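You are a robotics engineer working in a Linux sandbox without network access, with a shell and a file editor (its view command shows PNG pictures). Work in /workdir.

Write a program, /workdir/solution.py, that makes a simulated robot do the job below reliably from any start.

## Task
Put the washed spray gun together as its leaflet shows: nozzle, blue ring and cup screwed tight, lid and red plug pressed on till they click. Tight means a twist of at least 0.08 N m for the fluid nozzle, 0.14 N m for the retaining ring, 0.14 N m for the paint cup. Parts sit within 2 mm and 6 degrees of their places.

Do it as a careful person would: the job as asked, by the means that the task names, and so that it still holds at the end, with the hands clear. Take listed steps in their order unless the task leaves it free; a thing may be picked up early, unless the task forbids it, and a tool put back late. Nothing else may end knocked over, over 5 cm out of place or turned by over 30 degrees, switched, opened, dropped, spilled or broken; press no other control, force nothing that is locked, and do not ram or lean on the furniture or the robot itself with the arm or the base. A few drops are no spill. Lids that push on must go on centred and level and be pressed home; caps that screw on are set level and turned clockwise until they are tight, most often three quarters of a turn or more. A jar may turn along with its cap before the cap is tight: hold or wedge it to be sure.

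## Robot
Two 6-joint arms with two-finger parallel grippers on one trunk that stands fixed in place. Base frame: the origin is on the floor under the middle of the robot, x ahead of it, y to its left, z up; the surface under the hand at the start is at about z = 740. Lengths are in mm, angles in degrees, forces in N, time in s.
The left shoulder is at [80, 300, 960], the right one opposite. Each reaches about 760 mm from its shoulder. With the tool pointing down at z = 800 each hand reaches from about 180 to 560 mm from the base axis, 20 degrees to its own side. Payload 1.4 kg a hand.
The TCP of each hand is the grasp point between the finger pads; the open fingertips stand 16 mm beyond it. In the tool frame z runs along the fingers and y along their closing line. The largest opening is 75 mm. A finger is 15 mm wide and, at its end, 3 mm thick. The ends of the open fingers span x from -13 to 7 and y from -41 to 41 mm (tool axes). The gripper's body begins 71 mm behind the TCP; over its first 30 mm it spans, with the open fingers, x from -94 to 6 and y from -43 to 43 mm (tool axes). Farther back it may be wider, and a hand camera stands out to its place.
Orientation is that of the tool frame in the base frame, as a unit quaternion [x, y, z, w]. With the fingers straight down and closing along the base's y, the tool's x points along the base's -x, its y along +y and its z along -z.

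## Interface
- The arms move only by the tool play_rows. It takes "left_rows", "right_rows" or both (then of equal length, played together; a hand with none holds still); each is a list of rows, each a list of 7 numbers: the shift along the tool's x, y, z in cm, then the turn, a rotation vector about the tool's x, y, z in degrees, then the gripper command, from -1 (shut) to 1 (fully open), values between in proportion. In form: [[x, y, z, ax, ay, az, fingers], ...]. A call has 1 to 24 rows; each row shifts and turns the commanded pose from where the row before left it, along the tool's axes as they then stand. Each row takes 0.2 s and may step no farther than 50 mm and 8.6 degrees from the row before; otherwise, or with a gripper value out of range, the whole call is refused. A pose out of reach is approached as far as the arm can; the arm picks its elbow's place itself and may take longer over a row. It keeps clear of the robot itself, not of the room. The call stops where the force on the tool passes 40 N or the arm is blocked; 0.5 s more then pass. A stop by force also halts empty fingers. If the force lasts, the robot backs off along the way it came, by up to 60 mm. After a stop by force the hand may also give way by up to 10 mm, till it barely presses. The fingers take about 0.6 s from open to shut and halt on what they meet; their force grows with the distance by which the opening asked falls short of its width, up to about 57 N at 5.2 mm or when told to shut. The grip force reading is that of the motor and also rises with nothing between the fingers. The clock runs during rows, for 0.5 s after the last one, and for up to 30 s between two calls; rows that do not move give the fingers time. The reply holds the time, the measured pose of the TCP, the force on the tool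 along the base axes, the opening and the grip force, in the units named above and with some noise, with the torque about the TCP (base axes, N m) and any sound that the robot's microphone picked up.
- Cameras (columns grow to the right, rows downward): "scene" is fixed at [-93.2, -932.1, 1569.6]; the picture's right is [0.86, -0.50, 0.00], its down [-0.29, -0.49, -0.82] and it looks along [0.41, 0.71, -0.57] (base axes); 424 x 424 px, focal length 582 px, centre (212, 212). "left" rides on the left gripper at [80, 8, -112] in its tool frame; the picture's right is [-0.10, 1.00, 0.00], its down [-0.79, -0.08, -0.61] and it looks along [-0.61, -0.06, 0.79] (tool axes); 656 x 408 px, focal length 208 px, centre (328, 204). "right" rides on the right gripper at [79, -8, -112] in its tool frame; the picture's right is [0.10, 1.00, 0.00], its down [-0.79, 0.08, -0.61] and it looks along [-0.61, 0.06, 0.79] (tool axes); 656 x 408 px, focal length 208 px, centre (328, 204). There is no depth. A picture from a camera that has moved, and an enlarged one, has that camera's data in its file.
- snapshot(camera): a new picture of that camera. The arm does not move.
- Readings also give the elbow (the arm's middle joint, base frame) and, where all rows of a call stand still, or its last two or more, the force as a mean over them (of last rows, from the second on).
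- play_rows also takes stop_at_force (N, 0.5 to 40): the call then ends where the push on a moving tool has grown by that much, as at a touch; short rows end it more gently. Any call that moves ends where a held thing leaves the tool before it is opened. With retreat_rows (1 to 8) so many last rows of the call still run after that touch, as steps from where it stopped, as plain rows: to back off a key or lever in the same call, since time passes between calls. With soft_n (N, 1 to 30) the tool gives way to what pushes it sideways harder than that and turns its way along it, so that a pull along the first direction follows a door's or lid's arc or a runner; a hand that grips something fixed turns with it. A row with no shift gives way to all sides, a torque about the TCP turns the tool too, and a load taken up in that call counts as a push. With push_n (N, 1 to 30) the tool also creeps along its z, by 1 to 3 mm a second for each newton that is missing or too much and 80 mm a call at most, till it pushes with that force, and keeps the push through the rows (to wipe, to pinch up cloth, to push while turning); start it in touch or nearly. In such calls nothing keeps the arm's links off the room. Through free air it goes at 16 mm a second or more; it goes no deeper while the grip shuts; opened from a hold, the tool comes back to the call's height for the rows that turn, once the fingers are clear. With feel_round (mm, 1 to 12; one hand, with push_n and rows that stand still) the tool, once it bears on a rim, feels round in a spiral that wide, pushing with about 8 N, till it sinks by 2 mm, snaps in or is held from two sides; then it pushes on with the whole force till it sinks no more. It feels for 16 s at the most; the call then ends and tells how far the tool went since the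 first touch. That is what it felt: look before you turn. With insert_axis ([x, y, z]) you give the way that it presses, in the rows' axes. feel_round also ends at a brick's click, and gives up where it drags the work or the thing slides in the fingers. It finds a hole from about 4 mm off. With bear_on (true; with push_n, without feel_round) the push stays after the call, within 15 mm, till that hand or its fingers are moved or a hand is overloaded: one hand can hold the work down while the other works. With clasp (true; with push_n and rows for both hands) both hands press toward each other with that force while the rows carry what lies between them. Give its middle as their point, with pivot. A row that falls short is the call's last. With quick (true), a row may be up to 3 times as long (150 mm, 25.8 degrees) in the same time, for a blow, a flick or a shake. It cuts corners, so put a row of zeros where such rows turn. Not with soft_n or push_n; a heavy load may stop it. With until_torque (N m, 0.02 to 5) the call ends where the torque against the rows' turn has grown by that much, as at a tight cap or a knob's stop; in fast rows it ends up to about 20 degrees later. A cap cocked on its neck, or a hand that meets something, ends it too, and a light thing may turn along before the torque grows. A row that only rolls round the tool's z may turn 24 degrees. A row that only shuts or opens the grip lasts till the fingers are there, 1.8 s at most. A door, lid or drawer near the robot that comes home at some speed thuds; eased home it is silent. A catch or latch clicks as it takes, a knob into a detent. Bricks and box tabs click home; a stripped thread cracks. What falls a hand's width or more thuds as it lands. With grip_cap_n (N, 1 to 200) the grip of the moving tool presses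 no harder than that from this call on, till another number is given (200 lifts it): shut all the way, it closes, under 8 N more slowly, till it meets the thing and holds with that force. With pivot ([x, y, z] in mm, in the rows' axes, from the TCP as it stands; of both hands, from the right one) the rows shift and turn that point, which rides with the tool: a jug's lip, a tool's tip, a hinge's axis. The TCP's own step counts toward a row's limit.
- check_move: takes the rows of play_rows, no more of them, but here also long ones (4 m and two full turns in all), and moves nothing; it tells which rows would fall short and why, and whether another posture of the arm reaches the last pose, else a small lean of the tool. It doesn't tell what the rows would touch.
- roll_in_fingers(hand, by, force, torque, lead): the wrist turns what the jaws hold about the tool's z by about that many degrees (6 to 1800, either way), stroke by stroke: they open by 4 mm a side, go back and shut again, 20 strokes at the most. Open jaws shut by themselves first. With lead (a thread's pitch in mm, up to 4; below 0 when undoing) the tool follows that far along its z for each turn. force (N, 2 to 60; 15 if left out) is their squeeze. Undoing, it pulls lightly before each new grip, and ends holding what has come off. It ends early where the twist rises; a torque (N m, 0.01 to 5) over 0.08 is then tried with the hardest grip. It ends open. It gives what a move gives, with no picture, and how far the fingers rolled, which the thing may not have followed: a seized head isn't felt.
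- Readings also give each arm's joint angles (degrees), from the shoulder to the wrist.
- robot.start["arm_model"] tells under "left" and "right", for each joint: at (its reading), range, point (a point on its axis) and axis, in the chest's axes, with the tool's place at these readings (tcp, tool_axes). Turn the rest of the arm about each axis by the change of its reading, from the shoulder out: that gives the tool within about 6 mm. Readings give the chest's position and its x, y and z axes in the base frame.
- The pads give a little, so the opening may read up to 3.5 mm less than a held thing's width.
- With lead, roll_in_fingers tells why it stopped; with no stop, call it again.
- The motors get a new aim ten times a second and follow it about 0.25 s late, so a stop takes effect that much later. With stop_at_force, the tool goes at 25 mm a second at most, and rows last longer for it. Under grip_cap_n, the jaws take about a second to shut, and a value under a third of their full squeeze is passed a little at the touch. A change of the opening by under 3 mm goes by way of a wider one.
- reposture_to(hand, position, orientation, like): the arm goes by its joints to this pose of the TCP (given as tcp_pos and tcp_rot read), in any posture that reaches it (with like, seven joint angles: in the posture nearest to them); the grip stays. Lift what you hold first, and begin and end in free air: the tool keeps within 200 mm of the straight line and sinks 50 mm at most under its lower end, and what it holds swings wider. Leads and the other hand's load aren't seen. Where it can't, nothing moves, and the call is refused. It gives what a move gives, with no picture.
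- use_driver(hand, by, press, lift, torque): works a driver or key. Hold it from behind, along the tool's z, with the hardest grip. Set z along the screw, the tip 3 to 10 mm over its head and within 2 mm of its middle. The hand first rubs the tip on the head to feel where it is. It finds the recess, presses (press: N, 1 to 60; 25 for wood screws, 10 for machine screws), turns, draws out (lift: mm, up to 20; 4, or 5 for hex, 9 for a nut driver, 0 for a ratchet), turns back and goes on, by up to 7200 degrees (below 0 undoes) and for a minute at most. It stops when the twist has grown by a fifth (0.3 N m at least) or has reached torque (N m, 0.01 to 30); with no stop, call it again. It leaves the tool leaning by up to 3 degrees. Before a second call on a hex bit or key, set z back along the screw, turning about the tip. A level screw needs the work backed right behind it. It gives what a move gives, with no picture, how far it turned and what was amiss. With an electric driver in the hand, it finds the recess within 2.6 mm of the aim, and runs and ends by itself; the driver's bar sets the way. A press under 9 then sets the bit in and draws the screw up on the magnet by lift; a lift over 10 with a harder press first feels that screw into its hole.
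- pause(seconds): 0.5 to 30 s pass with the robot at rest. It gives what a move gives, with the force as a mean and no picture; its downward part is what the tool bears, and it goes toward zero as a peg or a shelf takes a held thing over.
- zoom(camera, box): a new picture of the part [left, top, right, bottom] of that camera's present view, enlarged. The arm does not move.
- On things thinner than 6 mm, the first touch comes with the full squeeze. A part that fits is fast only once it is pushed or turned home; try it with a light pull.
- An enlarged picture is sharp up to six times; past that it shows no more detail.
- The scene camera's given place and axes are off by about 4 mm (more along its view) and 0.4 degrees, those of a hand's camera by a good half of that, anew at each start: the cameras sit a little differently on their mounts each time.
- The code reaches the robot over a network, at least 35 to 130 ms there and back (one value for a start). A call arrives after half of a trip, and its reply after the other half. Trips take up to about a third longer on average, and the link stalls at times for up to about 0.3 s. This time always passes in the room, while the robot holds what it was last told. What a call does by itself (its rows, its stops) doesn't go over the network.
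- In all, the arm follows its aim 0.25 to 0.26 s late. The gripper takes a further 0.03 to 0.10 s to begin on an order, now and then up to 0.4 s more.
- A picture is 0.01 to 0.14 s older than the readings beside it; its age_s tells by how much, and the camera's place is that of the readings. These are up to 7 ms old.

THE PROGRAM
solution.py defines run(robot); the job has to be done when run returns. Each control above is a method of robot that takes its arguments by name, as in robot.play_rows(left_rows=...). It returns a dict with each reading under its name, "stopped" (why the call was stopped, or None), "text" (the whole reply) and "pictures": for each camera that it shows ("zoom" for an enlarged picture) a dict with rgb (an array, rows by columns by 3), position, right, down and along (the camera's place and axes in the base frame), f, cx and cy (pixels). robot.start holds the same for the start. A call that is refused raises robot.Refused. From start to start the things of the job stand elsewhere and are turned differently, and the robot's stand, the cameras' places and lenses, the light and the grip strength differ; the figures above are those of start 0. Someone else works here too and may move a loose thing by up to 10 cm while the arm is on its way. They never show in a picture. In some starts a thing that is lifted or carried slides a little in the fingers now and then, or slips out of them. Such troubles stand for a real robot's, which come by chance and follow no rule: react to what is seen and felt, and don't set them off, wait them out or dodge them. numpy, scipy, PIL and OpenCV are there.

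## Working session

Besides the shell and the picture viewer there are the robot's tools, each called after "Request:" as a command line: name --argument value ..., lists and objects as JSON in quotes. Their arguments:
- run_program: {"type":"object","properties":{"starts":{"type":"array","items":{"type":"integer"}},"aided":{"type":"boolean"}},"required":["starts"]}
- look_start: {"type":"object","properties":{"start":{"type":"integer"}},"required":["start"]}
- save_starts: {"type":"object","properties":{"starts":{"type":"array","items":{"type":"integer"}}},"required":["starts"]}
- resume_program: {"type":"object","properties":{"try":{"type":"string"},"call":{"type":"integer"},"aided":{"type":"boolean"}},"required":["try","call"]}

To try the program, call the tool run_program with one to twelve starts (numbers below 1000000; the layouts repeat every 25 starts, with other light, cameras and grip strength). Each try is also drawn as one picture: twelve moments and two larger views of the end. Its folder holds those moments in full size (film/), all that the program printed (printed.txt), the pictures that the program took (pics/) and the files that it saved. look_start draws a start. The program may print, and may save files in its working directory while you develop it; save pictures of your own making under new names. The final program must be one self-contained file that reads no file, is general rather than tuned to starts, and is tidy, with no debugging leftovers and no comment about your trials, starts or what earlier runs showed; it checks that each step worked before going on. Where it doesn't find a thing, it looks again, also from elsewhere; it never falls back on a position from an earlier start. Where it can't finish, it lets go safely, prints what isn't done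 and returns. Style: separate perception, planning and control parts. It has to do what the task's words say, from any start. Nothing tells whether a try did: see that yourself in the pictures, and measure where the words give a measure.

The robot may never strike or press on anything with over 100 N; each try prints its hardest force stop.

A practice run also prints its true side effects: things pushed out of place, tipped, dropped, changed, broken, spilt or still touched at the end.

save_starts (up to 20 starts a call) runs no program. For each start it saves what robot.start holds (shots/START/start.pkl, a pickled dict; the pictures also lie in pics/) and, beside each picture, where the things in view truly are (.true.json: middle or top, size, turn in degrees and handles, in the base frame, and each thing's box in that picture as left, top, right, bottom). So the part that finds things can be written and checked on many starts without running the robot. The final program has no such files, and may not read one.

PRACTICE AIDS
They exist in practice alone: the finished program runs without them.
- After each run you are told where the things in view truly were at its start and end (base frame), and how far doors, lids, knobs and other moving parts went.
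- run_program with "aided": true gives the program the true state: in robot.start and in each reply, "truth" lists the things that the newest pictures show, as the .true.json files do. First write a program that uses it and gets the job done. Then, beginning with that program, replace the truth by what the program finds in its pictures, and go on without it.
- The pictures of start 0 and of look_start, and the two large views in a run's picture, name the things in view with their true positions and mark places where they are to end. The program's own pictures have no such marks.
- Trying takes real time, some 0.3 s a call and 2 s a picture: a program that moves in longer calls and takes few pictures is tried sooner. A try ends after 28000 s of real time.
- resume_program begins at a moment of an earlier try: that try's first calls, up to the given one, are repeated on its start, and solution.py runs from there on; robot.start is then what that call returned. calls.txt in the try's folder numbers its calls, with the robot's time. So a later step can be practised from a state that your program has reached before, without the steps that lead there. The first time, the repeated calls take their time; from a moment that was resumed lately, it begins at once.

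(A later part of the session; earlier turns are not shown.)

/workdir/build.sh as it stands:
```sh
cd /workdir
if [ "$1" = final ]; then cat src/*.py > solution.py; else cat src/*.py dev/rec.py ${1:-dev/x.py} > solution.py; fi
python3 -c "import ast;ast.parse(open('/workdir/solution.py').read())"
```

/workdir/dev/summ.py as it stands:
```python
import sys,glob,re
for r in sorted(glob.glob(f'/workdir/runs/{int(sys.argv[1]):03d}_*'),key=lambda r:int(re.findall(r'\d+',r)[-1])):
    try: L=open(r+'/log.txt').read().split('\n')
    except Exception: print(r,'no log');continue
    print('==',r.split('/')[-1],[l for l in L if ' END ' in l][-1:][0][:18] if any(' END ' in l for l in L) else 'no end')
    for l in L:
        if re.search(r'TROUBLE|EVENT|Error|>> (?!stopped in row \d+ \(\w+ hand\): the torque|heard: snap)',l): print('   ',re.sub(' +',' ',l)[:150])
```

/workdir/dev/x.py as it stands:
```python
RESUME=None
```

```bash
cd /workdir && cat src/e_parts.py src/f_survey.py src/g_close.py src/h_bench.py
```

```text
# =====================================================================================
# The spray gun and its parts
# =====================================================================================

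def hexagon_edges(across_flats, height):
    """Edges of a hexagonal prism with two of its corners on the x axis."""
    angles = np.radians(np.arange(0, 420, 60))
    corners = np.c_[np.cos(angles), np.sin(angles)] * across_flats / np.sqrt(3)
    level = [[[*corners[i], z], [*corners[i + 1], z]] for i in range(6) for z in (0, height)]
    return np.array(level + [[[*corner, 0], [*corner, height]] for corner in corners[:6]])


def horn_edges(foot, top, half_width, low, high):
    """Edges of two horns on the x axis; foot and top are their spans along it."""
    edges = []
    for s in (1, -1):
        for y in (half_width, -half_width):
            edges += [[(s * a, y, low), (s * b, y, high)] for a, b in zip(foot, top)]
            edges.append([(s * x, y, high) for x in top])
        edges += [[(s * x, half_width, high), (s * x, -half_width, high)] for x in top]
    return np.array(edges, float)


@dataclass
class Blob:
    """The bulk of a thing as it looks from afar: a drum or tube of one colour."""
    colour: str
    radius: float
    low: float
    high: float
    hole: float = 0.0


# The two places on the gun that take parts; heights count from their tops.
HEAD = Shape([(0, -43), (14, -43), (18, -34.8), (18, -22.5), (16.8, -20.7), (7, -20.7), (7, -9.5), (5.8, -8.1), (3.7, -8.1), (3.7, -2), (3, 0), (0, 0)],
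             rims=(2, 3, 4, 7, 10), plain=(1, 8))
INLET = Shape([(0, -30.5), (10.5, -30.5), (10.5, -12.2), (6.9, -12.2), (6.9, -2), (6.2, 0), (5.1, 0), (4.6, -0.5), (4.6, -14), (0, -14)],
              rims=(1, 2, 5, 6))
HEAD_BLOB, INLET_BLOB = Blob("steel", 15, -70, -18), Blob("yellow", 8, -32, -6)
HEAD_HEIGHT = 181.0                 # of the gun on its stand
INLET_FROM_HEAD = (85.0, -52.5)     # how far aside and how much higher


@dataclass(eq=False)
class Part:
    """A loose part. Heights on it count from its lowest point, heights on the gun from the top of its place."""
    name: str
    shape: Shape
    blob: Blob
    place: str
    width: float        # where the fingers take it
    pinch: float        # the height of the fingers' lowest corner on it
    squeeze: float      # N
    entry: float        # where it first meets what it goes on or into
    rest: float         # how far it can be lowered
    seat: float         # where it ends
    fit: str = "set"    # set, screw or press
    torque: float = 0.0                 # N m; well over what makes it tight, since friction blurs the reading
    holder: tuple = ()                  # how high it stands in its holder, and the height of that holder
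    lying: tuple = (90,)                # the tilts at which it can rest after a fall

    @property
    def feet(self):
        """The heights above the table at which it may stand."""
        return [*self.holder[:1], 0.0]

    @property
    def blob_feet(self):
        """The same for its blob, which may also lie."""
        return self.feet + [self.shape.radius - (self.blob.low + self.blob.high) / 2] * bool(self.lying)

    @property
    def highest_pinch(self):
        corners = self.shape.profile
        return max(self.pinch, corners[corners[:, 0] > self.width / 2 - 0.3, 1].max() - 4.5)

    @property
    def by_flats(self):
        return self.shape.period == 60

    @property
    def lined_up(self):
        """Whether it has to stand in line with the gun."""
        return self.shape.period == 180


PARTS = {part.name: part for part in (      # in the leaflet's order
    Part("gasket", Shape([(7.3, 0), (16.5, 0), (16.5, 3.6), (16.3, 3.8), (8.1, 3.8), (7.3, 3.2)], rims=(1, 3, 4)),
         Blob("white", 15, 0, 4, hole=8), "head", width=33, pinch=-2.5, squeeze=8, entry=-8, rest=-17.5, seat=-20.7,
         holder=(16, 8), lying=()),
    Part("baffle", Shape([(7.5, 0), (16.5, 0), (16.5, 8.2), (16.1, 8.6), (8, 8.6), (7.5, 8.1)], rims=(1, 3, 4)),
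         Blob("black", 15, 0, 8), "head", width=33, pinch=1.8, squeeze=15, entry=-8, rest=-16.7, seat=-16.7, lying=()),
    Part("nozzle", Shape([(3.9, 0), (9.4, 0), (9.4, 10), (8.5, 10), (8.5, 12), (1.25, 20.2), (1.25, 22.4), (0, 22.4), (0, 9), (3.9, 9)],
                         rims=(0, 3, 6), lines=hexagon_edges(19, 10), period=60, plain=(1,)),
         Blob("steel", 8, 2, 14), "head", width=19, pinch=2.5, squeeze=20, entry=0, rest=-5, seat=-8.1,
         fit="screw", torque=0.3, lying=(90, 124)),
    Part("air cap", Shape([(2.1, 0), (16.5, 0), (16.5, 4), (14.4, 4), (14.4, 20.2), (11.8, 24), (2.1, 24)], rims=(1, 2, 5, 6), soft=(4,),
                          lines=horn_edges((7.5, 13.4), (10.9, 13.2), 3.4, 24, 34.3), period=180,
                          blocks=(((8.3, -3.4, 24), (13.2, 3.4, 34.3)), ((-13.2, -3.4, 24), (-8.3, 3.4, 34.3)))),
         Blob("yellow", 13, 2, 25), "head", width=28.6, pinch=6, squeeze=15, entry=4, rest=-8.1, seat=-8.1, lying=(98,)),
    Part("ring", Shape([(18.5, 0), (21.2, 0), (22, 2.2), (22, 18.1), (19.35, 24), (14.8, 24), (14.8, 20.4), (18.5, 20.4)], rims=(0, 1, 4, 5), soft=(2, 3)),
         Blob("blue", 20, 2, 22), "head", width=44, pinch=4, squeeze=20, entry=6, rest=-20.6, seat=-24.4, fit="screw", torque=0.42),
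    Part("filter", Shape([(0, 0), (2.9, 0), (4.25, 2.4), (4.25, 11), (6, 11), (6, 26), (4.3, 28), (0, 28)], rims=(4, 6), soft=(1, 2)),
         Blob("yellow", 5, 12, 27), "inlet", width=12, pinch=14, squeeze=10, entry=0, rest=-11, seat=-11, holder=(11, 22)),
    # The outside of the cup mirrors what is round it, so its blob is its dark mouth.
    Part("cup", Shape([(9, 0), (11, 0), (11, 14.3), (25, 32.3), (25, 85), (23.3, 85), (23.3, 32.3), (9, 14.3)], rims=(0, 1, 4, 5), soft=(3,)),
         Blob("black", 21, 82, 86), "inlet", width=50, pinch=45, squeeze=40, entry=0, rest=-8.6, seat=-12.2,
         fit="screw", torque=0.42, holder=(8, 22)),
    Part("strainer", Shape([(0, 0), (20, 0), (21.5, 2), (21.5, 12), (25, 12), (25, 21), (18.9, 21), (18.9, 2), (0, 2)], rims=(2, 4, 5, 6)),
         Blob("green", 24, 8, 20, hole=17), "inlet", width=50, pinch=13.5, squeeze=12, entry=72.8, rest=60.8, seat=60.8, lying=()),
    Part("lid", Shape([(25.5, 0), (28.5, 0), (28.5, 15.9), (26, 18.5), (7, 18.5), (7, 22), (3.9, 22), (3, 21), (3, 15), (25.5, 15)],
                      rims=(1, 2, 3, 4, 5, 6)),
         Blob("black", 26, 0, 17), "inlet", width=57, pinch=3, squeeze=25, entry=81.8, rest=67.8, seat=66.4, fit="press", lying=()),
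    Part("plug", Shape([(0, 0), (1.8, 0), (2.9, 1.5), (2.9, 6), (6.85, 6), (6.85, 16.7), (5.5, 18.1), (0, 18.1)], rims=(4, 6), soft=(2,)),
         Blob("red", 6, 7, 17), "inlet", width=14, pinch=8, squeeze=20, entry=88.4, rest=83.4, seat=82.4, fit="press", holder=(6, 12)),
)}


# =====================================================================================
# Perception: where things stand on the table
# =====================================================================================

COLOURS = {     # usual tones and their spread
    "white": ((0.0, -0.04, 0.7), (0.05, 0.06, 0.25)),
    "black": ((-0.03, 0.02, -0.8), (0.06, 0.06, 0.35)),
    "steel": ((-0.04, -0.03, -0.25), (0.07, 0.09, 0.45)),
    "yellow": ((0.2, -0.95, -0.4), (0.1, 0.3, 0.5)),
    "blue": ((-0.65, 0.45, -0.9), (0.3, 0.2, 0.6)),
    "green": ((-0.65, -0.4, -0.4), (0.25, 0.15, 0.5)),
    "red": ((0.95, -0.12, -0.35), (0.3, 0.15, 0.4)),
}
WOOD = ((0.18, -0.3, -0.05), (0.08, 0.12, 0.35))


def colour_shares(view, palette, names):
    """For each named colour and each pixel, how surely it has that colour; 'table' names the bare table."""
    colours = cv2.GaussianBlur(palette.tones(view), (0, 0), float(np.clip(view.f / 500, 0.6, 1.5)))

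    def likeness(usual, spread):
        return np.exp(-0.5 * (((colours - np.float32(usual)) / np.float32(spread)) ** 2).sum(2))

    bare, wood = likeness(palette.table + [0, 0, -0.1], (0.05, 0.05, 0.25)), likeness(*WOOD)
    likes = [None if name == "table" else likeness(*COLOURS[name]) for name in names]
    return [bare / (bare + 0.05) if like is None else like / (like + bare + wood + 0.05) for like in likes]


class Volume:
    """The space over the table in cells, each with the share of the views that see each colour through it."""

    def __init__(self, views, palettes, table, names, grid, height):
        self.grid, self.table = grid, table
        self.heights = np.arange(grid.cell / 2, height, grid.cell)
        sums = np.zeros((len(names) + 1, len(self.heights), *grid.shape), np.float32)
        for view in views:
            free = np.float32(~hand_mask(view, 4))
            images = [free * share for share in colour_shares(view, palettes[view.hand], names)] + [free]
            nearness = np.float32(view.f / 208 * 300 ** 2 / (((grid.places - view.camera.p[:2]) ** 2).sum(2) + (view.camera.p[2] - table) ** 2))
            for first in range(0, len(images), 4):
                group = np.dstack(images[first:first + 4])
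                for n, height in enumerate(self.heights):
                    laid = grid.lay(view, group, table + height).reshape(*grid.shape, -1)
                    sums[first:first + 4, n] += np.moveaxis(laid, 2, 0) * nearness
        self.seen = sums[-1]
        sums[:-1] /= self.seen + 0.1
        self.shares = dict(zip(names, sums[:-1]))

    def slab(self, colour, low, high):
        layers = np.abs(self.heights - (low + high) / 2) <= max(high - low, self.grid.cell) / 2
        return self.shares[colour][layers].mean(0) if layers.any() else np.zeros(self.grid.shape, np.float32)

    def blob_scores(self, blob, foot):
        """How well a blob of one colour, and no more of that colour round it, fits at each cell, with its foot at this height."""
        size = int((blob.radius + 14) / self.grid.cell)
        offsets = (np.indices((2 * size + 1,) * 2) - size) * self.grid.cell
        radii, quarters = np.hypot(*offsets), np.round(np.arctan2(*offsets) / (np.pi / 2)) % 4

        def mean(slab, where):
            return cv2.filter2D(slab, -1, where / where.sum())

        body = (radii >= blob.hole) & (radii <= blob.radius)
        shell = (radii > blob.radius + 6) & (radii < blob.radius + 14)
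        slab = self.slab(blob.colour, foot + blob.low, foot + blob.high)
        above = self.slab(blob.colour, foot + blob.high + 8, foot + blob.high + 20)
        around = [mean(slab, shell & (quarters == n)) for n in range(4)] + [mean(above, body)]
        return mean(slab, body) - 0.5 * np.mean(around, 0) - 0.5 * np.max(around, 0)

    def candidates(self, blob, feet, taken=False, count=4):
        """The likeliest places of a blob's foot, as (score, place), the best first. taken: cells that something else explains."""
        scores = np.array([self.blob_scores(blob, foot) for foot in feet])
        best, found = scores.max(0) - 0.3 * taken, []
        for _ in range(count):
            cell = np.unravel_index(best.argmax(), best.shape)
            apart = np.linalg.norm(self.grid.places - self.grid.places[cell], axis=2)
            weights = np.maximum(best - best[cell] + 0.1 * abs(best[cell]) + 1e-6, 0) * (apart < 8)
            place = np.tensordot(weights, self.grid.places) / weights.sum()
            found.append((float(best[cell]), np.array([*place, self.table + feet[scores[:, cell[0], cell[1]].argmax()]])))
            best[apart < blob.radius + 10] = -1
        return found

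    def gun_candidates(self, count=4):
        """The likeliest tops of the gun's head and inlet, as (score, head, inlet), the best first."""
        aside, higher = INLET_FROM_HEAD
        feet, found = HEAD_HEIGHT + np.arange(-6, 7, 3.0), []
        columns = self.blob_scores(HEAD_BLOB, HEAD_HEIGHT)
        for score, inlet in self.candidates(INLET_BLOB, feet + higher, count=2 * count):
            ring = np.abs(np.linalg.norm(self.grid.places - inlet[:2], axis=2) - aside) < 5
            cell = np.unravel_index(np.where(ring, columns, -1).argmax(), ring.shape)
            head = np.array([*self.grid.places[cell], self.table + HEAD_HEIGHT])
            found.append((score + columns[cell], head, np.array([*inlet[:2], head[2] + higher])))
        return sorted(found, key=lambda entry: -entry[0])[:count]

    def hidden(self):
        """The cells through which hardly any view sees the bare table."""
        return (self.shares["table"] < 0.15) & (self.seen > 0.5)

    def covered(self, obstacles, margin, heights=(10,)):
        """The cells over which, at one of these heights, an obstacle is within the margin."""
        cells = np.zeros(self.grid.shape, bool)
        for obstacle, height in itertools.product(obstacles, heights):
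            points = np.dstack([self.grid.places, np.full(self.grid.shape, self.table + height)]).reshape(-1, 3)
            cells |= Room([obstacle]).distance(points).reshape(self.grid.shape) < margin
        return cells

    def guesses(self, parts, taken):
        """For each part, the places where it may stand, the likeliest first. taken: cells that something else explains."""
        hidden = np.pad(np.uint8(self.hidden()[1]), 20, mode="edge")
        large = cv2.dilate(cv2.erode(hidden, np.ones((27, 27), np.uint8)), np.ones((39, 39), np.uint8))[20:-20, 20:-20] > 0
        taken, found = taken | large, {}
        for part in sorted(parts, key=lambda p: (p.blob.colour == "steel", -p.blob.radius)):
            found[part.name] = [place for _, place in self.candidates(part.blob, part.blob_feet, taken)]
            taken = taken | (np.linalg.norm(self.grid.places - found[part.name][0][:2], axis=2) < part.shape.radius + 3)
        return found

    def clutter(self, explained, holders):
        """Boxes round whatever else hides the table from all sides. Those round these holders get their heights."""
        hidden = self.hidden()
        footprint = cv2.morphologyEx(np.uint8(hidden[1] & ~explained), cv2.MORPH_OPEN, np.ones((3, 3), np.uint8))
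        count, labels = cv2.connectedComponents(footprint)
        boxes = []
        for cells in (labels == n for n in range(1, count)):
            middle, size, yaw = cv2.minAreaRect(np.float32(self.grid.places[cells]))
            known = [h.shape.top for h in holders if np.linalg.norm(self.grid.places[cells] - h.pose.p[:2], axis=1).min() < 25]
            height = max(known, default=min(30, self.grid.cell * np.cumprod(hidden[:, cells].mean(1) > 0.5).sum()))
            if cells.sum() >= 20 and np.prod(size) < 2 * cells.sum() * self.grid.cell ** 2:
                x, y = np.array(size) / 2 + 2
                boxes.append(block(upright([*middle, self.table], yaw), (-x, x), (-y, y), (0, height)))
        return boxes


def find_boards(points, table):
    """Slabs round the flat things, such as leaflets, on which many of these points lie."""
    points, boards = points[points[:, 2] > table + 10], []
    chance = np.random.default_rng(0)
    while len(points) > 25:
        trios = points[chance.integers(len(points), size=(300, 3))]
        normals = unit(np.cross(trios[:, 1] - trios[:, 0], trios[:, 2] - trios[:, 0]) + 1e-9)
        near = np.abs(normals @ points.T - (normals * trios[:, 0]).sum(1)[:, None]) < 3
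        on = near[near.sum(1).argmax()]
        groups = connected_components(np.linalg.norm(points[on, None] - points[on], axis=2) < 70)[1]
        on[on] = groups == np.bincount(groups).argmax()
        if on.sum() < 25:
            break
        middle = points[on].mean(0)
        normal = np.linalg.svd(points[on] - middle, full_matrices=False)[2][2]
        level = unit(np.cross(UP, normal))
        frame = Pose(middle, np.array([level, np.cross(normal, level), normal]).T)
        local = frame.into(points[on])
        low, high = local.min(0) - [15, 30, 2], local.max(0) + [15, 30, 2]
        boards.append(block(frame, *zip(low, high)))
        points = points[Room(boards[-1:]).distance(points) > 10]
    return boards


# =====================================================================================
# Perception: close looks
# =====================================================================================

FAIR_SUPPORT = 0.42     # the share of an outline that has to lie on edges
GOOD_SUPPORT = 0.56     # the share that leaves no doubt


def colour_match(view, palette, part, body, others):
    """The share of the part's bulk that has its colour."""
    blob, angles = part.blob, np.radians(np.arange(0, 360, 20))
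    points = body.pose.out([(r * np.cos(a), r * np.sin(a), z) for a in angles
                            for r in np.linspace(max(blob.hole, blob.radius / 2), blob.radius, 3) for z in np.linspace(blob.low, blob.high, 4)])
    points = points[in_sight(view, points, others)]
    if len(points) < 10:
        return 0.0
    return float(sample(colour_shares(view, palette, [blob.colour])[0], view.project(points)[0][None]).mean())


def disc(place, radius, height):
    return Body(Shape([(0, 0), (radius, 0), (radius, height), (0, height)], rims=()), upright(place))


def straightened(body):
    """The body upright, if it nearly is."""
    return body.turned(swing(body.axis, UP)) if body.tilt < 6 else body


def in_holder(part, body, table):
    return bool(part.holder) and not body.lies and body.pose.p[2] > table + part.holder[0] / 2


def spot_part(view, palette, part, guess, span, table, others):
    """The fit of the part where it rests much as the guess does, and within the span of it; or None."""
    if in_holder(part, guess, table):
        others = others + [disc([*guess.pose.p[:2], table], 40, part.holder[1])]
    body = search([view], guess.turns(UP, (0, -8, 8)) if guess.lies else guess.spins(), (span, span, 0), others)
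    if np.linalg.norm(body.middle - guess.middle) > 5:      # its outline is another there
        body = search([view], [body], (span / 2, span / 2, 0), others)
    tilt = 3 if guess.tilt > 1 or in_holder(part, guess, table) else 0
    fit = refine([view], body, [2, 2, 1, tilt, tilt, 5], others)
    if fit.support < FAIR_SUPPORT or fit.count < 60 or span > 4 and colour_match(view, palette, part, fit.body, others) < 0.25:
        return None
    return replace(fit, body=straightened(fit.body))


def resting_bodies(part, place):
    """The part with its middle over a place on the table, in all the ways in which it may stand, lean or lie."""
    standing = Body(part.shape, upright(place))
    bodies = [standing]
    for tilt, step in [(15, 45), (30, 30)] + [(tilt, 10) for tilt in part.lying]:
        bodies += [standing.turned(tilt * level_way(heading)) for heading in range(0, 360, step)]
    return [spun for body in bodies for spun in body.shifted(UP * (place[2] - body.lowest)).spins(max(part.shape.period / 5, 20))]


def spot_fallen(views, palettes, part, place, span, others):
    """The fit of the part near a place on the table, however it has come to rest, from views from two sides; or None."""
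    fits = []
    for body in best_places(views, resting_bodies(part, place), (span + 6, span + 6, 24), others, fineness=11)[:6]:
        body = search(views, body.turns(UP, (0, -5, 5)) + body.spins(15), (3, 3, 3), others)
        body = refine(views, body, [2, 2, 2, 6, 6, 8], others, reach=2.0).body
        singly = [refine([view], body, [1, 1, 1, 2, 2, 3], others) for view in views]
        support, count = np.mean([(fit.support, fit.count) for fit in singly], 0)
        colour = np.mean([colour_match(view, palettes[view.hand], part, body, others) for view in views])
        sunk, ray = max(place[2] - body.lowest, 0), np.mean([view.camera.p for view in views], 0) - body.middle
        if support > FAIR_SUPPORT + 0.03 and count > 60 and colour > 0.25 and sunk < 7:
            fits.append(Fit(straightened(body.shifted(ray * sunk / ray[2])), support, count))
    return max(fits, key=lambda fit: fit.support, default=None)


def spot_place(views, shape, guess):
    """A place on the gun, from views on both sides of it."""
    body = search(views, [Body(shape, upright(guess))], (16, 16, 10))
    fits = [refine([view], search([view], [body], (2, 2, 2)), [1, 1, 1, 0, 0, 0]) for view in views]
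    middles = np.array([fit.body.middle for fit in fits])
    rays = unit(middles - [view.camera.p for view in views])
    firm = np.eye(3) - 0.97 * rays[:, :, None] * rays[:, None]
    middle = np.linalg.solve(firm.sum(0), (firm @ middles[..., None]).sum(0))[:, 0]
    return Fit(Body(shape, upright(middle - shape.middle)), min(fit.support for fit in fits), min(fit.count for fit in fits))


def anchor(view, place, span, others):
    """Shifts the view, across its line of sight, so that it shows the place where that is known to be. Returns the shift, or None."""
    ray = unit(place.middle - view.camera.p)
    across = np.eye(3) - np.outer(ray, ray)
    found = search([view], [place], (span,) * 3, others)
    fit = refine([view], place.shifted(across @ (found.pose.p - place.pose.p)), [1, 1, 1, 0, 0, 0], others, reach=1.0)
    if fit.support < FAIR_SUPPORT or fit.count < 40:
        return None
    shift = across @ (place.pose.p - fit.body.pose.p)
    view.camera, view.tool = view.camera.shifted(shift), view.tool.shifted(shift)
    return shift


def relate(views, trials, spans, others):
    """Fits a part that is about as one of the trial bodies, most likely as the first."""
    fits = [refine(views, body, [2, 2, 2, 3, 3, 5], others, reach=2.0) for body in (trials[0], search(views, trials, spans, others))]
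    return fits[1] if fits[1].support > fits[0].support + 0.03 else fits[0]


# =====================================================================================
# Perception: what is known of the bench
# =====================================================================================

class Bench:
    def __init__(self, table):
        self.table = table      # its height
        self.palettes = {}      # of each hand's camera
        self.places = {}        # the gun's head and inlet
        self.loose = {}         # parts on the table
        self.fitted = {}        # parts on the gun
        self.holders = {}       # of the parts that came in one
        self.unknown = []       # things that were taken for parts, but are not to be made out
        self.boards, self.clutter = [], []

    @property
    def gun(self):
        """The frame at the top of the head, with x toward the handle."""
        head, inlet = (self.places[name].pose.p for name in ("head", "inlet"))
        return upright(head, bearing(head - inlet))

    def over_place(self, part, height):
        return self.places[part.place].pose.p + height * UP

    def stack(self, place, without=None):
        """A place on the gun with the parts that are on it."""
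        base = self.places[place]
        on_it = [body for name, body in self.fitted.items() if PARTS[name].place == place and name != without]
        return Body(Stack([Body(b.shape, base.pose.inverse() @ b.pose) for b in [base] + on_it]), base.pose)

    def bearings(self, part, body):
        """How far a body is aside of the part's place, how high over it, and how much it is tilted."""
        offset = body.pose.p - self.over_place(part, 0)
        return np.hypot(*offset[:2]), offset[2], body.tilt

    def out_of_line(self, body):
        """The turn that would bring a body in line with the gun."""
        return wrap(bearing(self.gun.R[:, 0]) - body.yaw, 180)

    def bodies(self, without=None):
        return [body for name, body in {**self.loose, **self.fitted}.items() if name != without]

    def things(self, without=None):
        """All that stands on the table, as obstacles."""
        gun = gun_obstacles(self.gun) if self.places else []
        return gun + self.boards + self.clutter + [body_obstacle(b) for b in self.bodies(without) + self.unknown + list(self.holders.values())]

    def obstacles(self, without=None):
        return [block(upright([0, 0, self.table]), (200, 1500), (-1500, 1500), (-60, 0))] + self.things(without)
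```

```bash
cd /workdir && sh build.sh && cp -r src old/src_ctx7 && echo ok
```

```text
ok
```

Request:
run_program --starts '[45,49,65,68,27,29,30,31]'

```text
start 45: the program ran to its end; ended at 1603 s after 982 calls; force stops 0; side effects: none; picture: runs/045_start45/film.png
truly, at the start (base frame, mm): head gasket middle [455.0, 142.0, 758.0], turned -90.0 degrees; air baffle middle [363.0, 214.0, 744.0], turned -91.0 degrees; air cap middle [598.0, 76.0, 757.0], turned -62.0 degrees; stick filter middle [535.0, -235.0, 765.0], turned -90.0 degrees; paint strainer middle [387.0, -169.0, 750.0], turned -116.0 degrees; fluid nozzle middle [408.0, 107.0, 751.0], turned -95.0 degrees; retaining ring middle [579.0, 227.0, 752.0], turned -87.0 degrees; paint cup middle [535.0, -290.0, 790.0], turned -90.0 degrees; cup lid middle [346.0, -273.0, 751.0], turned -112.0 degrees; vent plug middle [620.0, -225.0, 755.0], turned -90.0 degrees; holly diamond middle [500.0, 300.0, 746.0], turned -7.0 degrees; walnut diamond middle [495.0, 370.0, 746.0], turned 5.0 degrees; walnut diamond middle [610.0, 300.0, 746.0], turned 3.0 degrees; holly diamond middle [605.0, 370.0, 746.0], turned -4.0 degrees; padauk square middle [705.0, 295.0, 746.0], turned -95.0 degrees; candle stand top middle [590.0, 545.0, 753.0], turned -90.0 degrees
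truly, at the end (base frame, mm): air cap middle [475.0, -61.0, 930.0], turned -89.0 degrees; retaining ring middle [475.0, -60.0, 908.0], turned -129.0 degrees; paint cup middle [475.0, -145.0, 899.0], turned -84.0 degrees; cup lid middle [475.0, -145.0, 946.0], turned -97.0 degrees; vent plug middle [475.0, -145.0, 960.0], turned -78.0 degrees; walnut diamond middle [495.0, 370.0, 746.0], turned 5.0 degrees; holly diamond middle [500.0, 300.0, 746.0], turned -7.0 degrees; holly diamond middle [605.0, 370.0, 746.0], turned -4.0 degrees; walnut diamond middle [610.0, 300.0, 746.0], turned 3.0 degrees; candle stand top middle [590.0, 545.0, 753.0], turned -90.0 degrees
Could not fit the nozzle: the part slipped out of the fingers
Could not fit the nozzle: the part slipped out of the fingers
done 10

start 49: the program ran to its end; ended at 1206 s after 771 calls; force stops 0; side effects: none; picture: runs/045_start49/film.png
truly, at the start (base frame, mm): head gasket middle [455.0, 142.0, 758.0], turned -90.0 degrees; air baffle middle [393.0, 143.0, 744.0], turned -98.0 degrees; air cap middle [524.0, 151.0, 757.0], turned -115.0 degrees; stick filter middle [535.0, -235.0, 765.0], turned -90.0 degrees; paint strainer middle [322.0, -109.0, 750.0], turned -95.0 degrees; fluid nozzle middle [460.0, 84.0, 751.0], turned -83.0 degrees; retaining ring middle [602.0, 124.0, 752.0], turned -121.0 degrees; paint cup middle [535.0, -290.0, 790.0], turned -90.0 degrees; cup lid middle [330.0, -249.0, 751.0], turned -85.0 degrees; vent plug middle [620.0, -225.0, 755.0], turned -90.0 degrees; holly diamond middle [500.0, 300.0, 746.0], turned -7.0 degrees; walnut diamond middle [495.0, 370.0, 746.0], turned 5.0 degrees; walnut diamond middle [610.0, 300.0, 746.0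], turned 3.0 degrees; holly diamond middle [605.0, 370.0, 746.0], turned -4.0 degrees; padauk square middle [705.0, 295.0, 746.0], turned -95.0 degrees; candle stand top middle [590.0, 545.0, 753.0], turned -90.0 degrees
truly, at the end (base frame, mm): air cap middle [475.0, -60.0, 930.0], turned -90.0 degrees; retaining ring middle [475.0, -60.0, 908.0], turned -145.0 degrees; paint cup middle [475.0, -145.0, 898.0], turned -70.0 degrees; cup lid middle [475.0, -145.0, 946.0], turned -75.0 degrees; vent plug middle [475.0, -145.0, 960.0], turned -81.0 degrees; walnut diamond middle [495.0, 370.0, 746.0], turned 5.0 degrees; holly diamond middle [500.0, 300.0, 746.0], turned -7.0 degrees; holly diamond middle [605.0, 370.0, 746.0], turned -4.0 degrees; walnut diamond middle [610.0, 300.0, 746.0], turned 3.0 degrees; candle stand top middle [590.0, 545.0, 753.0], turned -90.0 degrees
done 10

start 65: the program ran to its end; ended at 1440 s after 870 calls; force stops 0; side effects: none; picture: runs/045_start65/film.png
truly, at the start (base frame, mm): head gasket middle [455.0, 42.0, 758.0], turned -90.0 degrees; air baffle middle [347.0, 137.0, 744.0], turned -88.0 degrees; air cap middle [599.0, -61.0, 757.0], turned -76.0 degrees; stick filter middle [535.0, -335.0, 765.0], turned -90.0 degrees; paint strainer middle [553.0, -249.0, 750.0], turned -89.0 degrees; fluid nozzle middle [528.0, 124.0, 751.0], turned -106.0 degrees; retaining ring middle [630.0, 4.0, 752.0], turned -105.0 degrees; paint cup middle [535.0, -390.0, 790.0], turned -90.0 degrees; cup lid middle [443.0, -449.0, 751.0], turned -55.0 degrees; vent plug middle [620.0, -325.0, 755.0], turned -90.0 degrees; walnut diamond middle [495.0, 270.0, 746.0], turned 5.0 degrees; holly diamond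 middle [500.0, 200.0, 746.0], turned -7.0 degrees; holly diamond middle [605.0, 270.0, 746.0], turned -4.0 degrees; walnut diamond middle [610.0, 200.0, 746.0], turned 3.0 degrees; candle stand top middle [590.0, 445.0, 753.0], turned -90.0 degrees; padauk square middle [705.0, 273.0, 746.0], turned -88.0 degrees
truly, at the end (base frame, mm): air cap middle [475.0, -160.0, 930.0], turned -90.0 degrees; fluid nozzle middle [475.0, -160.0, 925.0], turned -138.0 degrees; retaining ring middle [475.0, -160.0, 908.0], turned -117.0 degrees; paint cup middle [475.0, -245.0, 899.0], turned -70.0 degrees; cup lid middle [475.0, -245.0, 946.0], turned -26.0 degrees; vent plug middle [475.0, -245.0, 960.0], turned -79.0 degrees; walnut diamond middle [495.0, 270.0, 746.0], turned 5.0 degrees; holly diamond middle [500.0, 200.0, 746.0], turned -7.0 degrees; candle stand top middle [590.0, 445.0, 753.0], turned -90.0 degrees; holly diamond middle [605.0, 270.0, 746.0], turned -4.0 degrees; walnut diamond middle [610.0, 200.0, 746.0], turned 3.0 degrees; holly diamond middle [500.0, 625.0, 746.0], turned -7.0 degrees
Could not fit the baffle: the baffle is not where it was
done 10

start 68: the program ran to its end; ended at 1393 s after 770 calls; force stops 0; side effects: none; picture: runs/045_start68/film.png
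truly, at the start (base frame, mm): head gasket middle [455.0, 42.0, 758.0], turned -90.0 degrees; air baffle middle [404.0, 101.0, 744.0], turned -82.0 degrees; air cap middle [605.0, -51.0, 757.0], turned -123.0 degrees; stick filter middle [535.0, -335.0, 765.0], turned -90.0 degrees; paint strainer middle [539.0, -255.0, 750.0], turned -78.0 degrees; fluid nozzle middle [528.0, 125.0, 751.0], turned -117.0 degrees; retaining ring middle [592.0, 24.0, 752.0], turned -84.0 degrees; paint cup middle [535.0, -390.0, 790.0], turned -90.0 degrees; cup lid middle [331.0, -306.0, 751.0], turned -63.0 degrees; vent plug middle [620.0, -325.0, 755.0], turned -90.0 degrees; walnut diamond middle [495.0, 270.0, 746.0], turned 5.0 degrees; holly diamond middle [500.0, 200.0, 746.0], turned -7.0 degrees; holly diamond middle [605.0, 270.0, 746.0], turned -4.0 degrees; walnut diamond middle [610.0, 200.0, 746.0], turned 3.0 degrees; candle stand top middle [590.0, 445.0, 753.0], turned -90.0 degrees; padauk square middle [705.0, 273.0, 746.0], turned -88.0 degrees
truly, at the end (base frame, mm): air cap middle [474.0, -160.0, 930.0], turned -90.0 degrees; fluid nozzle middle [475.0, -160.0, 925.0], turned -153.0 degrees; retaining ring middle [475.0, -160.0, 908.0], turned -103.0 degrees; paint cup middle [475.0, -245.0, 898.0], turned -86.0 degrees; cup lid middle [475.0, -245.0, 946.0], turned -64.0 degrees; vent plug middle [475.0, -245.0, 960.0], turned -75.0 degrees; walnut diamond middle [495.0, 270.0, 746.0], turned 5.0 degrees; holly diamond middle [500.0, 200.0, 746.0], turned -7.0 degrees; candle stand top middle [590.0, 445.0, 753.0], turned -90.0 degrees; holly diamond middle [605.0, 270.0, 746.0], turned -4.0 degrees; walnut diamond middle [610.0, 200.0, 746.0],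 turned 3.0 degrees; holly diamond middle [500.0, 625.0, 746.0], turned -7.0 degrees
done 10

start 27: the program ran to its end; ended at 1202 s after 778 calls; force stops 0; side effects: none; picture: runs/045_start27/film.png
truly, at the start (base frame, mm): head gasket middle [455.0, 142.0, 758.0], turned -90.0 degrees; air baffle middle [342.0, 75.0, 744.0], turned -121.0 degrees; air cap middle [520.0, 122.0, 757.0], turned -121.0 degrees; stick filter middle [535.0, -235.0, 765.0], turned -90.0 degrees; paint strainer middle [411.0, -245.0, 750.0], turned -89.0 degrees; fluid nozzle middle [523.0, 252.0, 751.0], turned -90.0 degrees; retaining ring middle [608.0, 123.0, 752.0], turned -123.0 degrees; paint cup middle [535.0, -290.0, 790.0], turned -90.0 degrees; cup lid middle [331.0, -303.0, 751.0], turned -83.0 degrees; vent plug middle [620.0, -225.0, 755.0], turned -90.0 degrees; holly diamond middle [500.0, 300.0, 746.0], turned -7.0 degrees; walnut diamond middle [495.0, 370.0, 746.0], turned 5.0 degrees; walnut diamond middle [610.0, 300.0, 746.0], turned 3.0 degrees; holly diamond middle [605.0, 370.0, 746.0], turned -4.0 degrees; padauk square middle [705.0, 295.0, 746.0], turned -95.0 degrees; candle stand top middle [590.0, 545.0, 753.0], turned -90.0 degrees
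truly, at the end (base frame, mm): air cap middle [475.0, -60.0, 930.0], turned -89.0 degrees; fluid nozzle middle [475.0, -60.0, 925.0], turned -146.0 degrees; retaining ring middle [475.0, -60.0, 908.0], turned -146.0 degrees; paint cup middle [475.0, -145.0, 899.0], turned -84.0 degrees; cup lid middle [475.0, -145.0, 946.0], turned -71.0 degrees; vent plug middle [475.0, -145.0, 960.0], turned -78.0 degrees; walnut diamond middle [495.0, 370.0, 746.0], turned 5.0 degrees; holly diamond middle [500.0, 300.0, 746.0], turned -7.0 degrees; holly diamond middle [605.0, 370.0, 746.0], turned -4.0 degrees; walnut diamond middle [610.0, 300.0, 746.0], turned 3.0 degrees; candle stand top middle [590.0, 545.0, 753.0], turned -90.0 degrees
done 10

start 29: the program ran to its end; ended at 1200 s after 736 calls; force stops 0; side effects: none; picture: runs/045_start29/film.png
truly, at the start (base frame, mm): head gasket middle [455.0, 142.0, 758.0], turned -90.0 degrees; air baffle middle [348.0, 183.0, 744.0], turned -57.0 degrees; air cap middle [605.0, 106.0, 757.0], turned -63.0 degrees; stick filter middle [535.0, -235.0, 765.0], turned -90.0 degrees; paint strainer middle [421.0, -142.0, 750.0], turned -103.0 degrees; fluid nozzle middle [599.0, 182.0, 751.0], turned -74.0 degrees; retaining ring middle [522.0, 114.0, 752.0], turned -119.0 degrees; paint cup middle [535.0, -290.0, 790.0], turned -90.0 degrees; cup lid middle [384.0, -254.0, 751.0], turned -95.0 degrees; vent plug middle [620.0, -225.0, 755.0], turned -90.0 degrees; holly diamond middle [500.0, 300.0, 746.0], turned -7.0 degrees; walnut diamond middle [495.0, 370.0, 746.0], turned 5.0 degrees; walnut diamond middle [610.0, 300.0, 746.0], turned 3.0 degrees; holly diamond middle [605.0, 370.0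, 746.0], turned -4.0 degrees; padauk square middle [705.0, 295.0, 746.0], turned -95.0 degrees; candle stand top middle [590.0, 545.0, 753.0], turned -90.0 degrees
truly, at the end (base frame, mm): head gasket middle [475.0, -60.0, 902.0], turned -109.0 degrees; air cap middle [475.0, -60.0, 930.0], turned -89.0 degrees; fluid nozzle middle [475.0, -60.0, 925.0], turned -163.0 degrees; retaining ring middle [475.0, -60.0, 908.0], turned -96.0 degrees; paint cup middle [475.0, -145.0, 899.0], turned -85.0 degrees; cup lid middle [475.0, -145.0, 946.0], turned -84.0 degrees; vent plug middle [475.0, -145.0, 960.0], turned -84.0 degrees; walnut diamond middle [495.0, 370.0, 746.0], turned 5.0 degrees; holly diamond middle [500.0, 300.0, 746.0], turned -7.0 degrees; holly diamond middle [605.0, 370.0, 746.0], turned -4.0 degrees; walnut diamond middle [610.0, 300.0, 746.0], turned 3.0 degrees; candle stand top middle [590.0, 545.0, 753.0], turned -90.0 degrees
done 10

start 30: the program ran to its end; ended at 1294 s after 809 calls; force stops 0; side effects: none; picture: runs/045_start30/film.png
truly, at the start (base frame, mm): head gasket middle [455.0, 142.0, 758.0], turned -90.0 degrees; air baffle middle [340.0, 205.0, 744.0], turned -130.0 degrees; air cap middle [631.0, 118.0, 757.0], turned -99.0 degrees; stick filter middle [535.0, -235.0, 765.0], turned -90.0 degrees; paint strainer middle [331.0, -146.0, 750.0], turned -88.0 degrees; fluid nozzle middle [535.0, 191.0, 751.0], turned -117.0 degrees; retaining ring middle [543.0, 133.0, 752.0], turned -122.0 degrees; paint cup middle [535.0, -290.0, 790.0], turned -90.0 degrees; cup lid middle [421.0, -319.0, 751.0], turned -80.0 degrees; vent plug middle [620.0, -225.0, 755.0], turned -90.0 degrees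; holly diamond middle [500.0, 300.0, 746.0], turned -7.0 degrees; walnut diamond middle [495.0, 370.0, 746.0], turned 5.0 degrees; walnut diamond middle [610.0, 300.0, 746.0], turned 3.0 degrees; holly diamond middle [605.0, 370.0, 746.0], turned -4.0 degrees; padauk square middle [705.0, 295.0, 746.0], turned -95.0 degrees; candle stand top middle [590.0, 545.0, 753.0], turned -90.0 degrees
truly, at the end (base frame, mm): air baffle middle [475.0, -60.0, 908.0], turned -94.0 degrees; air cap middle [475.0, -60.0, 930.0], turned -91.0 degrees; fluid nozzle middle [475.0, -60.0, 925.0], turned -131.0 degrees; retaining ring middle [475.0, -60.0, 908.0], turned -146.0 degrees; paint cup middle [475.0, -145.0, 898.0], turned -71.0 degrees; cup lid middle [475.0, -145.0, 946.0], turned -55.0 degrees; vent plug middle [475.0, -145.0, 960.0], turned -80.0 degrees; walnut diamond middle [495.0, 370.0, 746.0], turned 5.0 degrees; holly diamond middle [500.0, 300.0, 746.0], turned -7.0 degrees; holly diamond middle [605.0, 370.0, 746.0], turned -4.0 degrees; walnut diamond middle [610.0, 300.0, 746.0], turned 3.0 degrees; candle stand top middle [590.0, 545.0, 753.0], turned -90.0 degrees
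Could not fit the baffle: the baffle is not where it was
done 10

start 31: the program ran to its end; ended at 1132 s after 707 calls; force stops 0; side effects: none; picture: runs/045_start31/film.png
truly, at the start (base frame, mm): head gasket middle [455.0, 142.0, 758.0], turned -90.0 degrees; air baffle middle [402.0, 216.0, 744.0], turned -77.0 degrees; air cap middle [533.0, 145.0, 757.0], turned -76.0 degrees; stick filter middle [535.0, -235.0, 765.0], turned -90.0 degrees; paint strainer middle [419.0, -193.0, 750.0], turned -87.0 degrees; fluid nozzle middle [401.0, 138.0, 751.0], turned -88.0 degrees; retaining ring middle [659.0, 169.0, 752.0], turned -87.0 degrees; paint cup middle [535.0, -290.0, 790.0], turned -90.0 degrees; cup lid middle [319.0, -276.0, 751.0], turned -94.0 degrees; vent plug middle [620.0, -225.0, 755.0], turned -90.0 degrees; holly diamond middle [500.0, 300.0, 746.0], turned -7.0 degrees; walnut diamond middle [495.0, 370.0, 746.0], turned 5.0 degrees; walnut diamond middle [610.0, 300.0, 746.0], turned 3.0 degrees; holly diamond middle [605.0, 370.0, 746.0], turned -4.0 degrees; padauk square middle [705.0, 295.0, 746.0], turned -95.0 degrees; candle stand top middle [590.0, 545.0, 753.0], turned -90.0 degrees
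truly, at the end (base frame, mm): air baffle middle [475.0, -60.0, 908.0], turned -98.0 degrees; air cap middle [475.0, -60.0, 930.0], turned -89.0 degrees; retaining ring middle [475.0, -60.0, 908.0], turned -115.0 degrees; paint cup middle [475.0, -145.0, 899.0], turned -85.0 degrees; cup lid middle [475.0, -145.0, 946.0], turned -81.0 degrees; vent plug middle [475.0, -145.0, 960.0], turned -80.0 degrees; walnut diamond middle [495.0, 370.0, 746.0], turned 5.0 degrees; holly diamond middle [500.0, 300.0, 746.0], turned -7.0 degrees; holly diamond middle [605.0, 370.0, 746.0], turned -4.0 degrees; walnut diamond middle [610.0, 300.0, 746.0], turned 3.0 degrees; candle stand top middle [590.0, 545.0, 753.0], turned -90.0 degrees
done 10
```

```bash
cd /workdir && python3 dev/summ.py 45 2>&1 | cut -c1-220 | head -70
```

```text
== 045_start27  778 END cpu 148 [
== 045_start29  736 END cpu 140 [
== 045_start30  809 END cpu 152 [
     150 !! TROUBLE baffle the baffle is not where it was
     757 >> stopped in row 3 (right hand): it sank and bears again, or is held from two sides
== 045_start31  707 END cpu 126 [
     660 >> stopped in row 3 (right hand): it sank and bears again, or is held from two sides
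== 045_start45  982 END cpu 195 [
     180 >> stopped in row 3 (left hand): it sank and bears again, or is held from two sides
     204 EVENT slip ['']
     204 >> stopped in row 6 (left hand): the held thing left the tool
     204 !! TROUBLE nozzle the part slipped out of the fingers
     325 EVENT slip ['']
     325 >> stopped in row 5 (left hand): the held thing left the tool
     325 !! TROUBLE nozzle the part slipped out of the fingers
     927 >> stopped in row 3 (right hand): it sank and bears again, or is held from two sides
     929 >> stopped in row 3 (right hand): it sank and bears again, or is held from two sides
== 045_start49  771 END cpu 137 [
== 045_start65  870 END cpu 188 [
     147 !! TROUBLE baffle the baffle is not where it was
     810 >> stopped in row 3 (right hand): it sank and bears again, or is held from two sides
== 045_start68  770 END cpu 164 [
     373 >> stopped in row 3 (left hand): it sank and bears again, or is held from two sides
     717 >> stopped in row 3 (right hand): it sank and bears again, or is held from two sides
```

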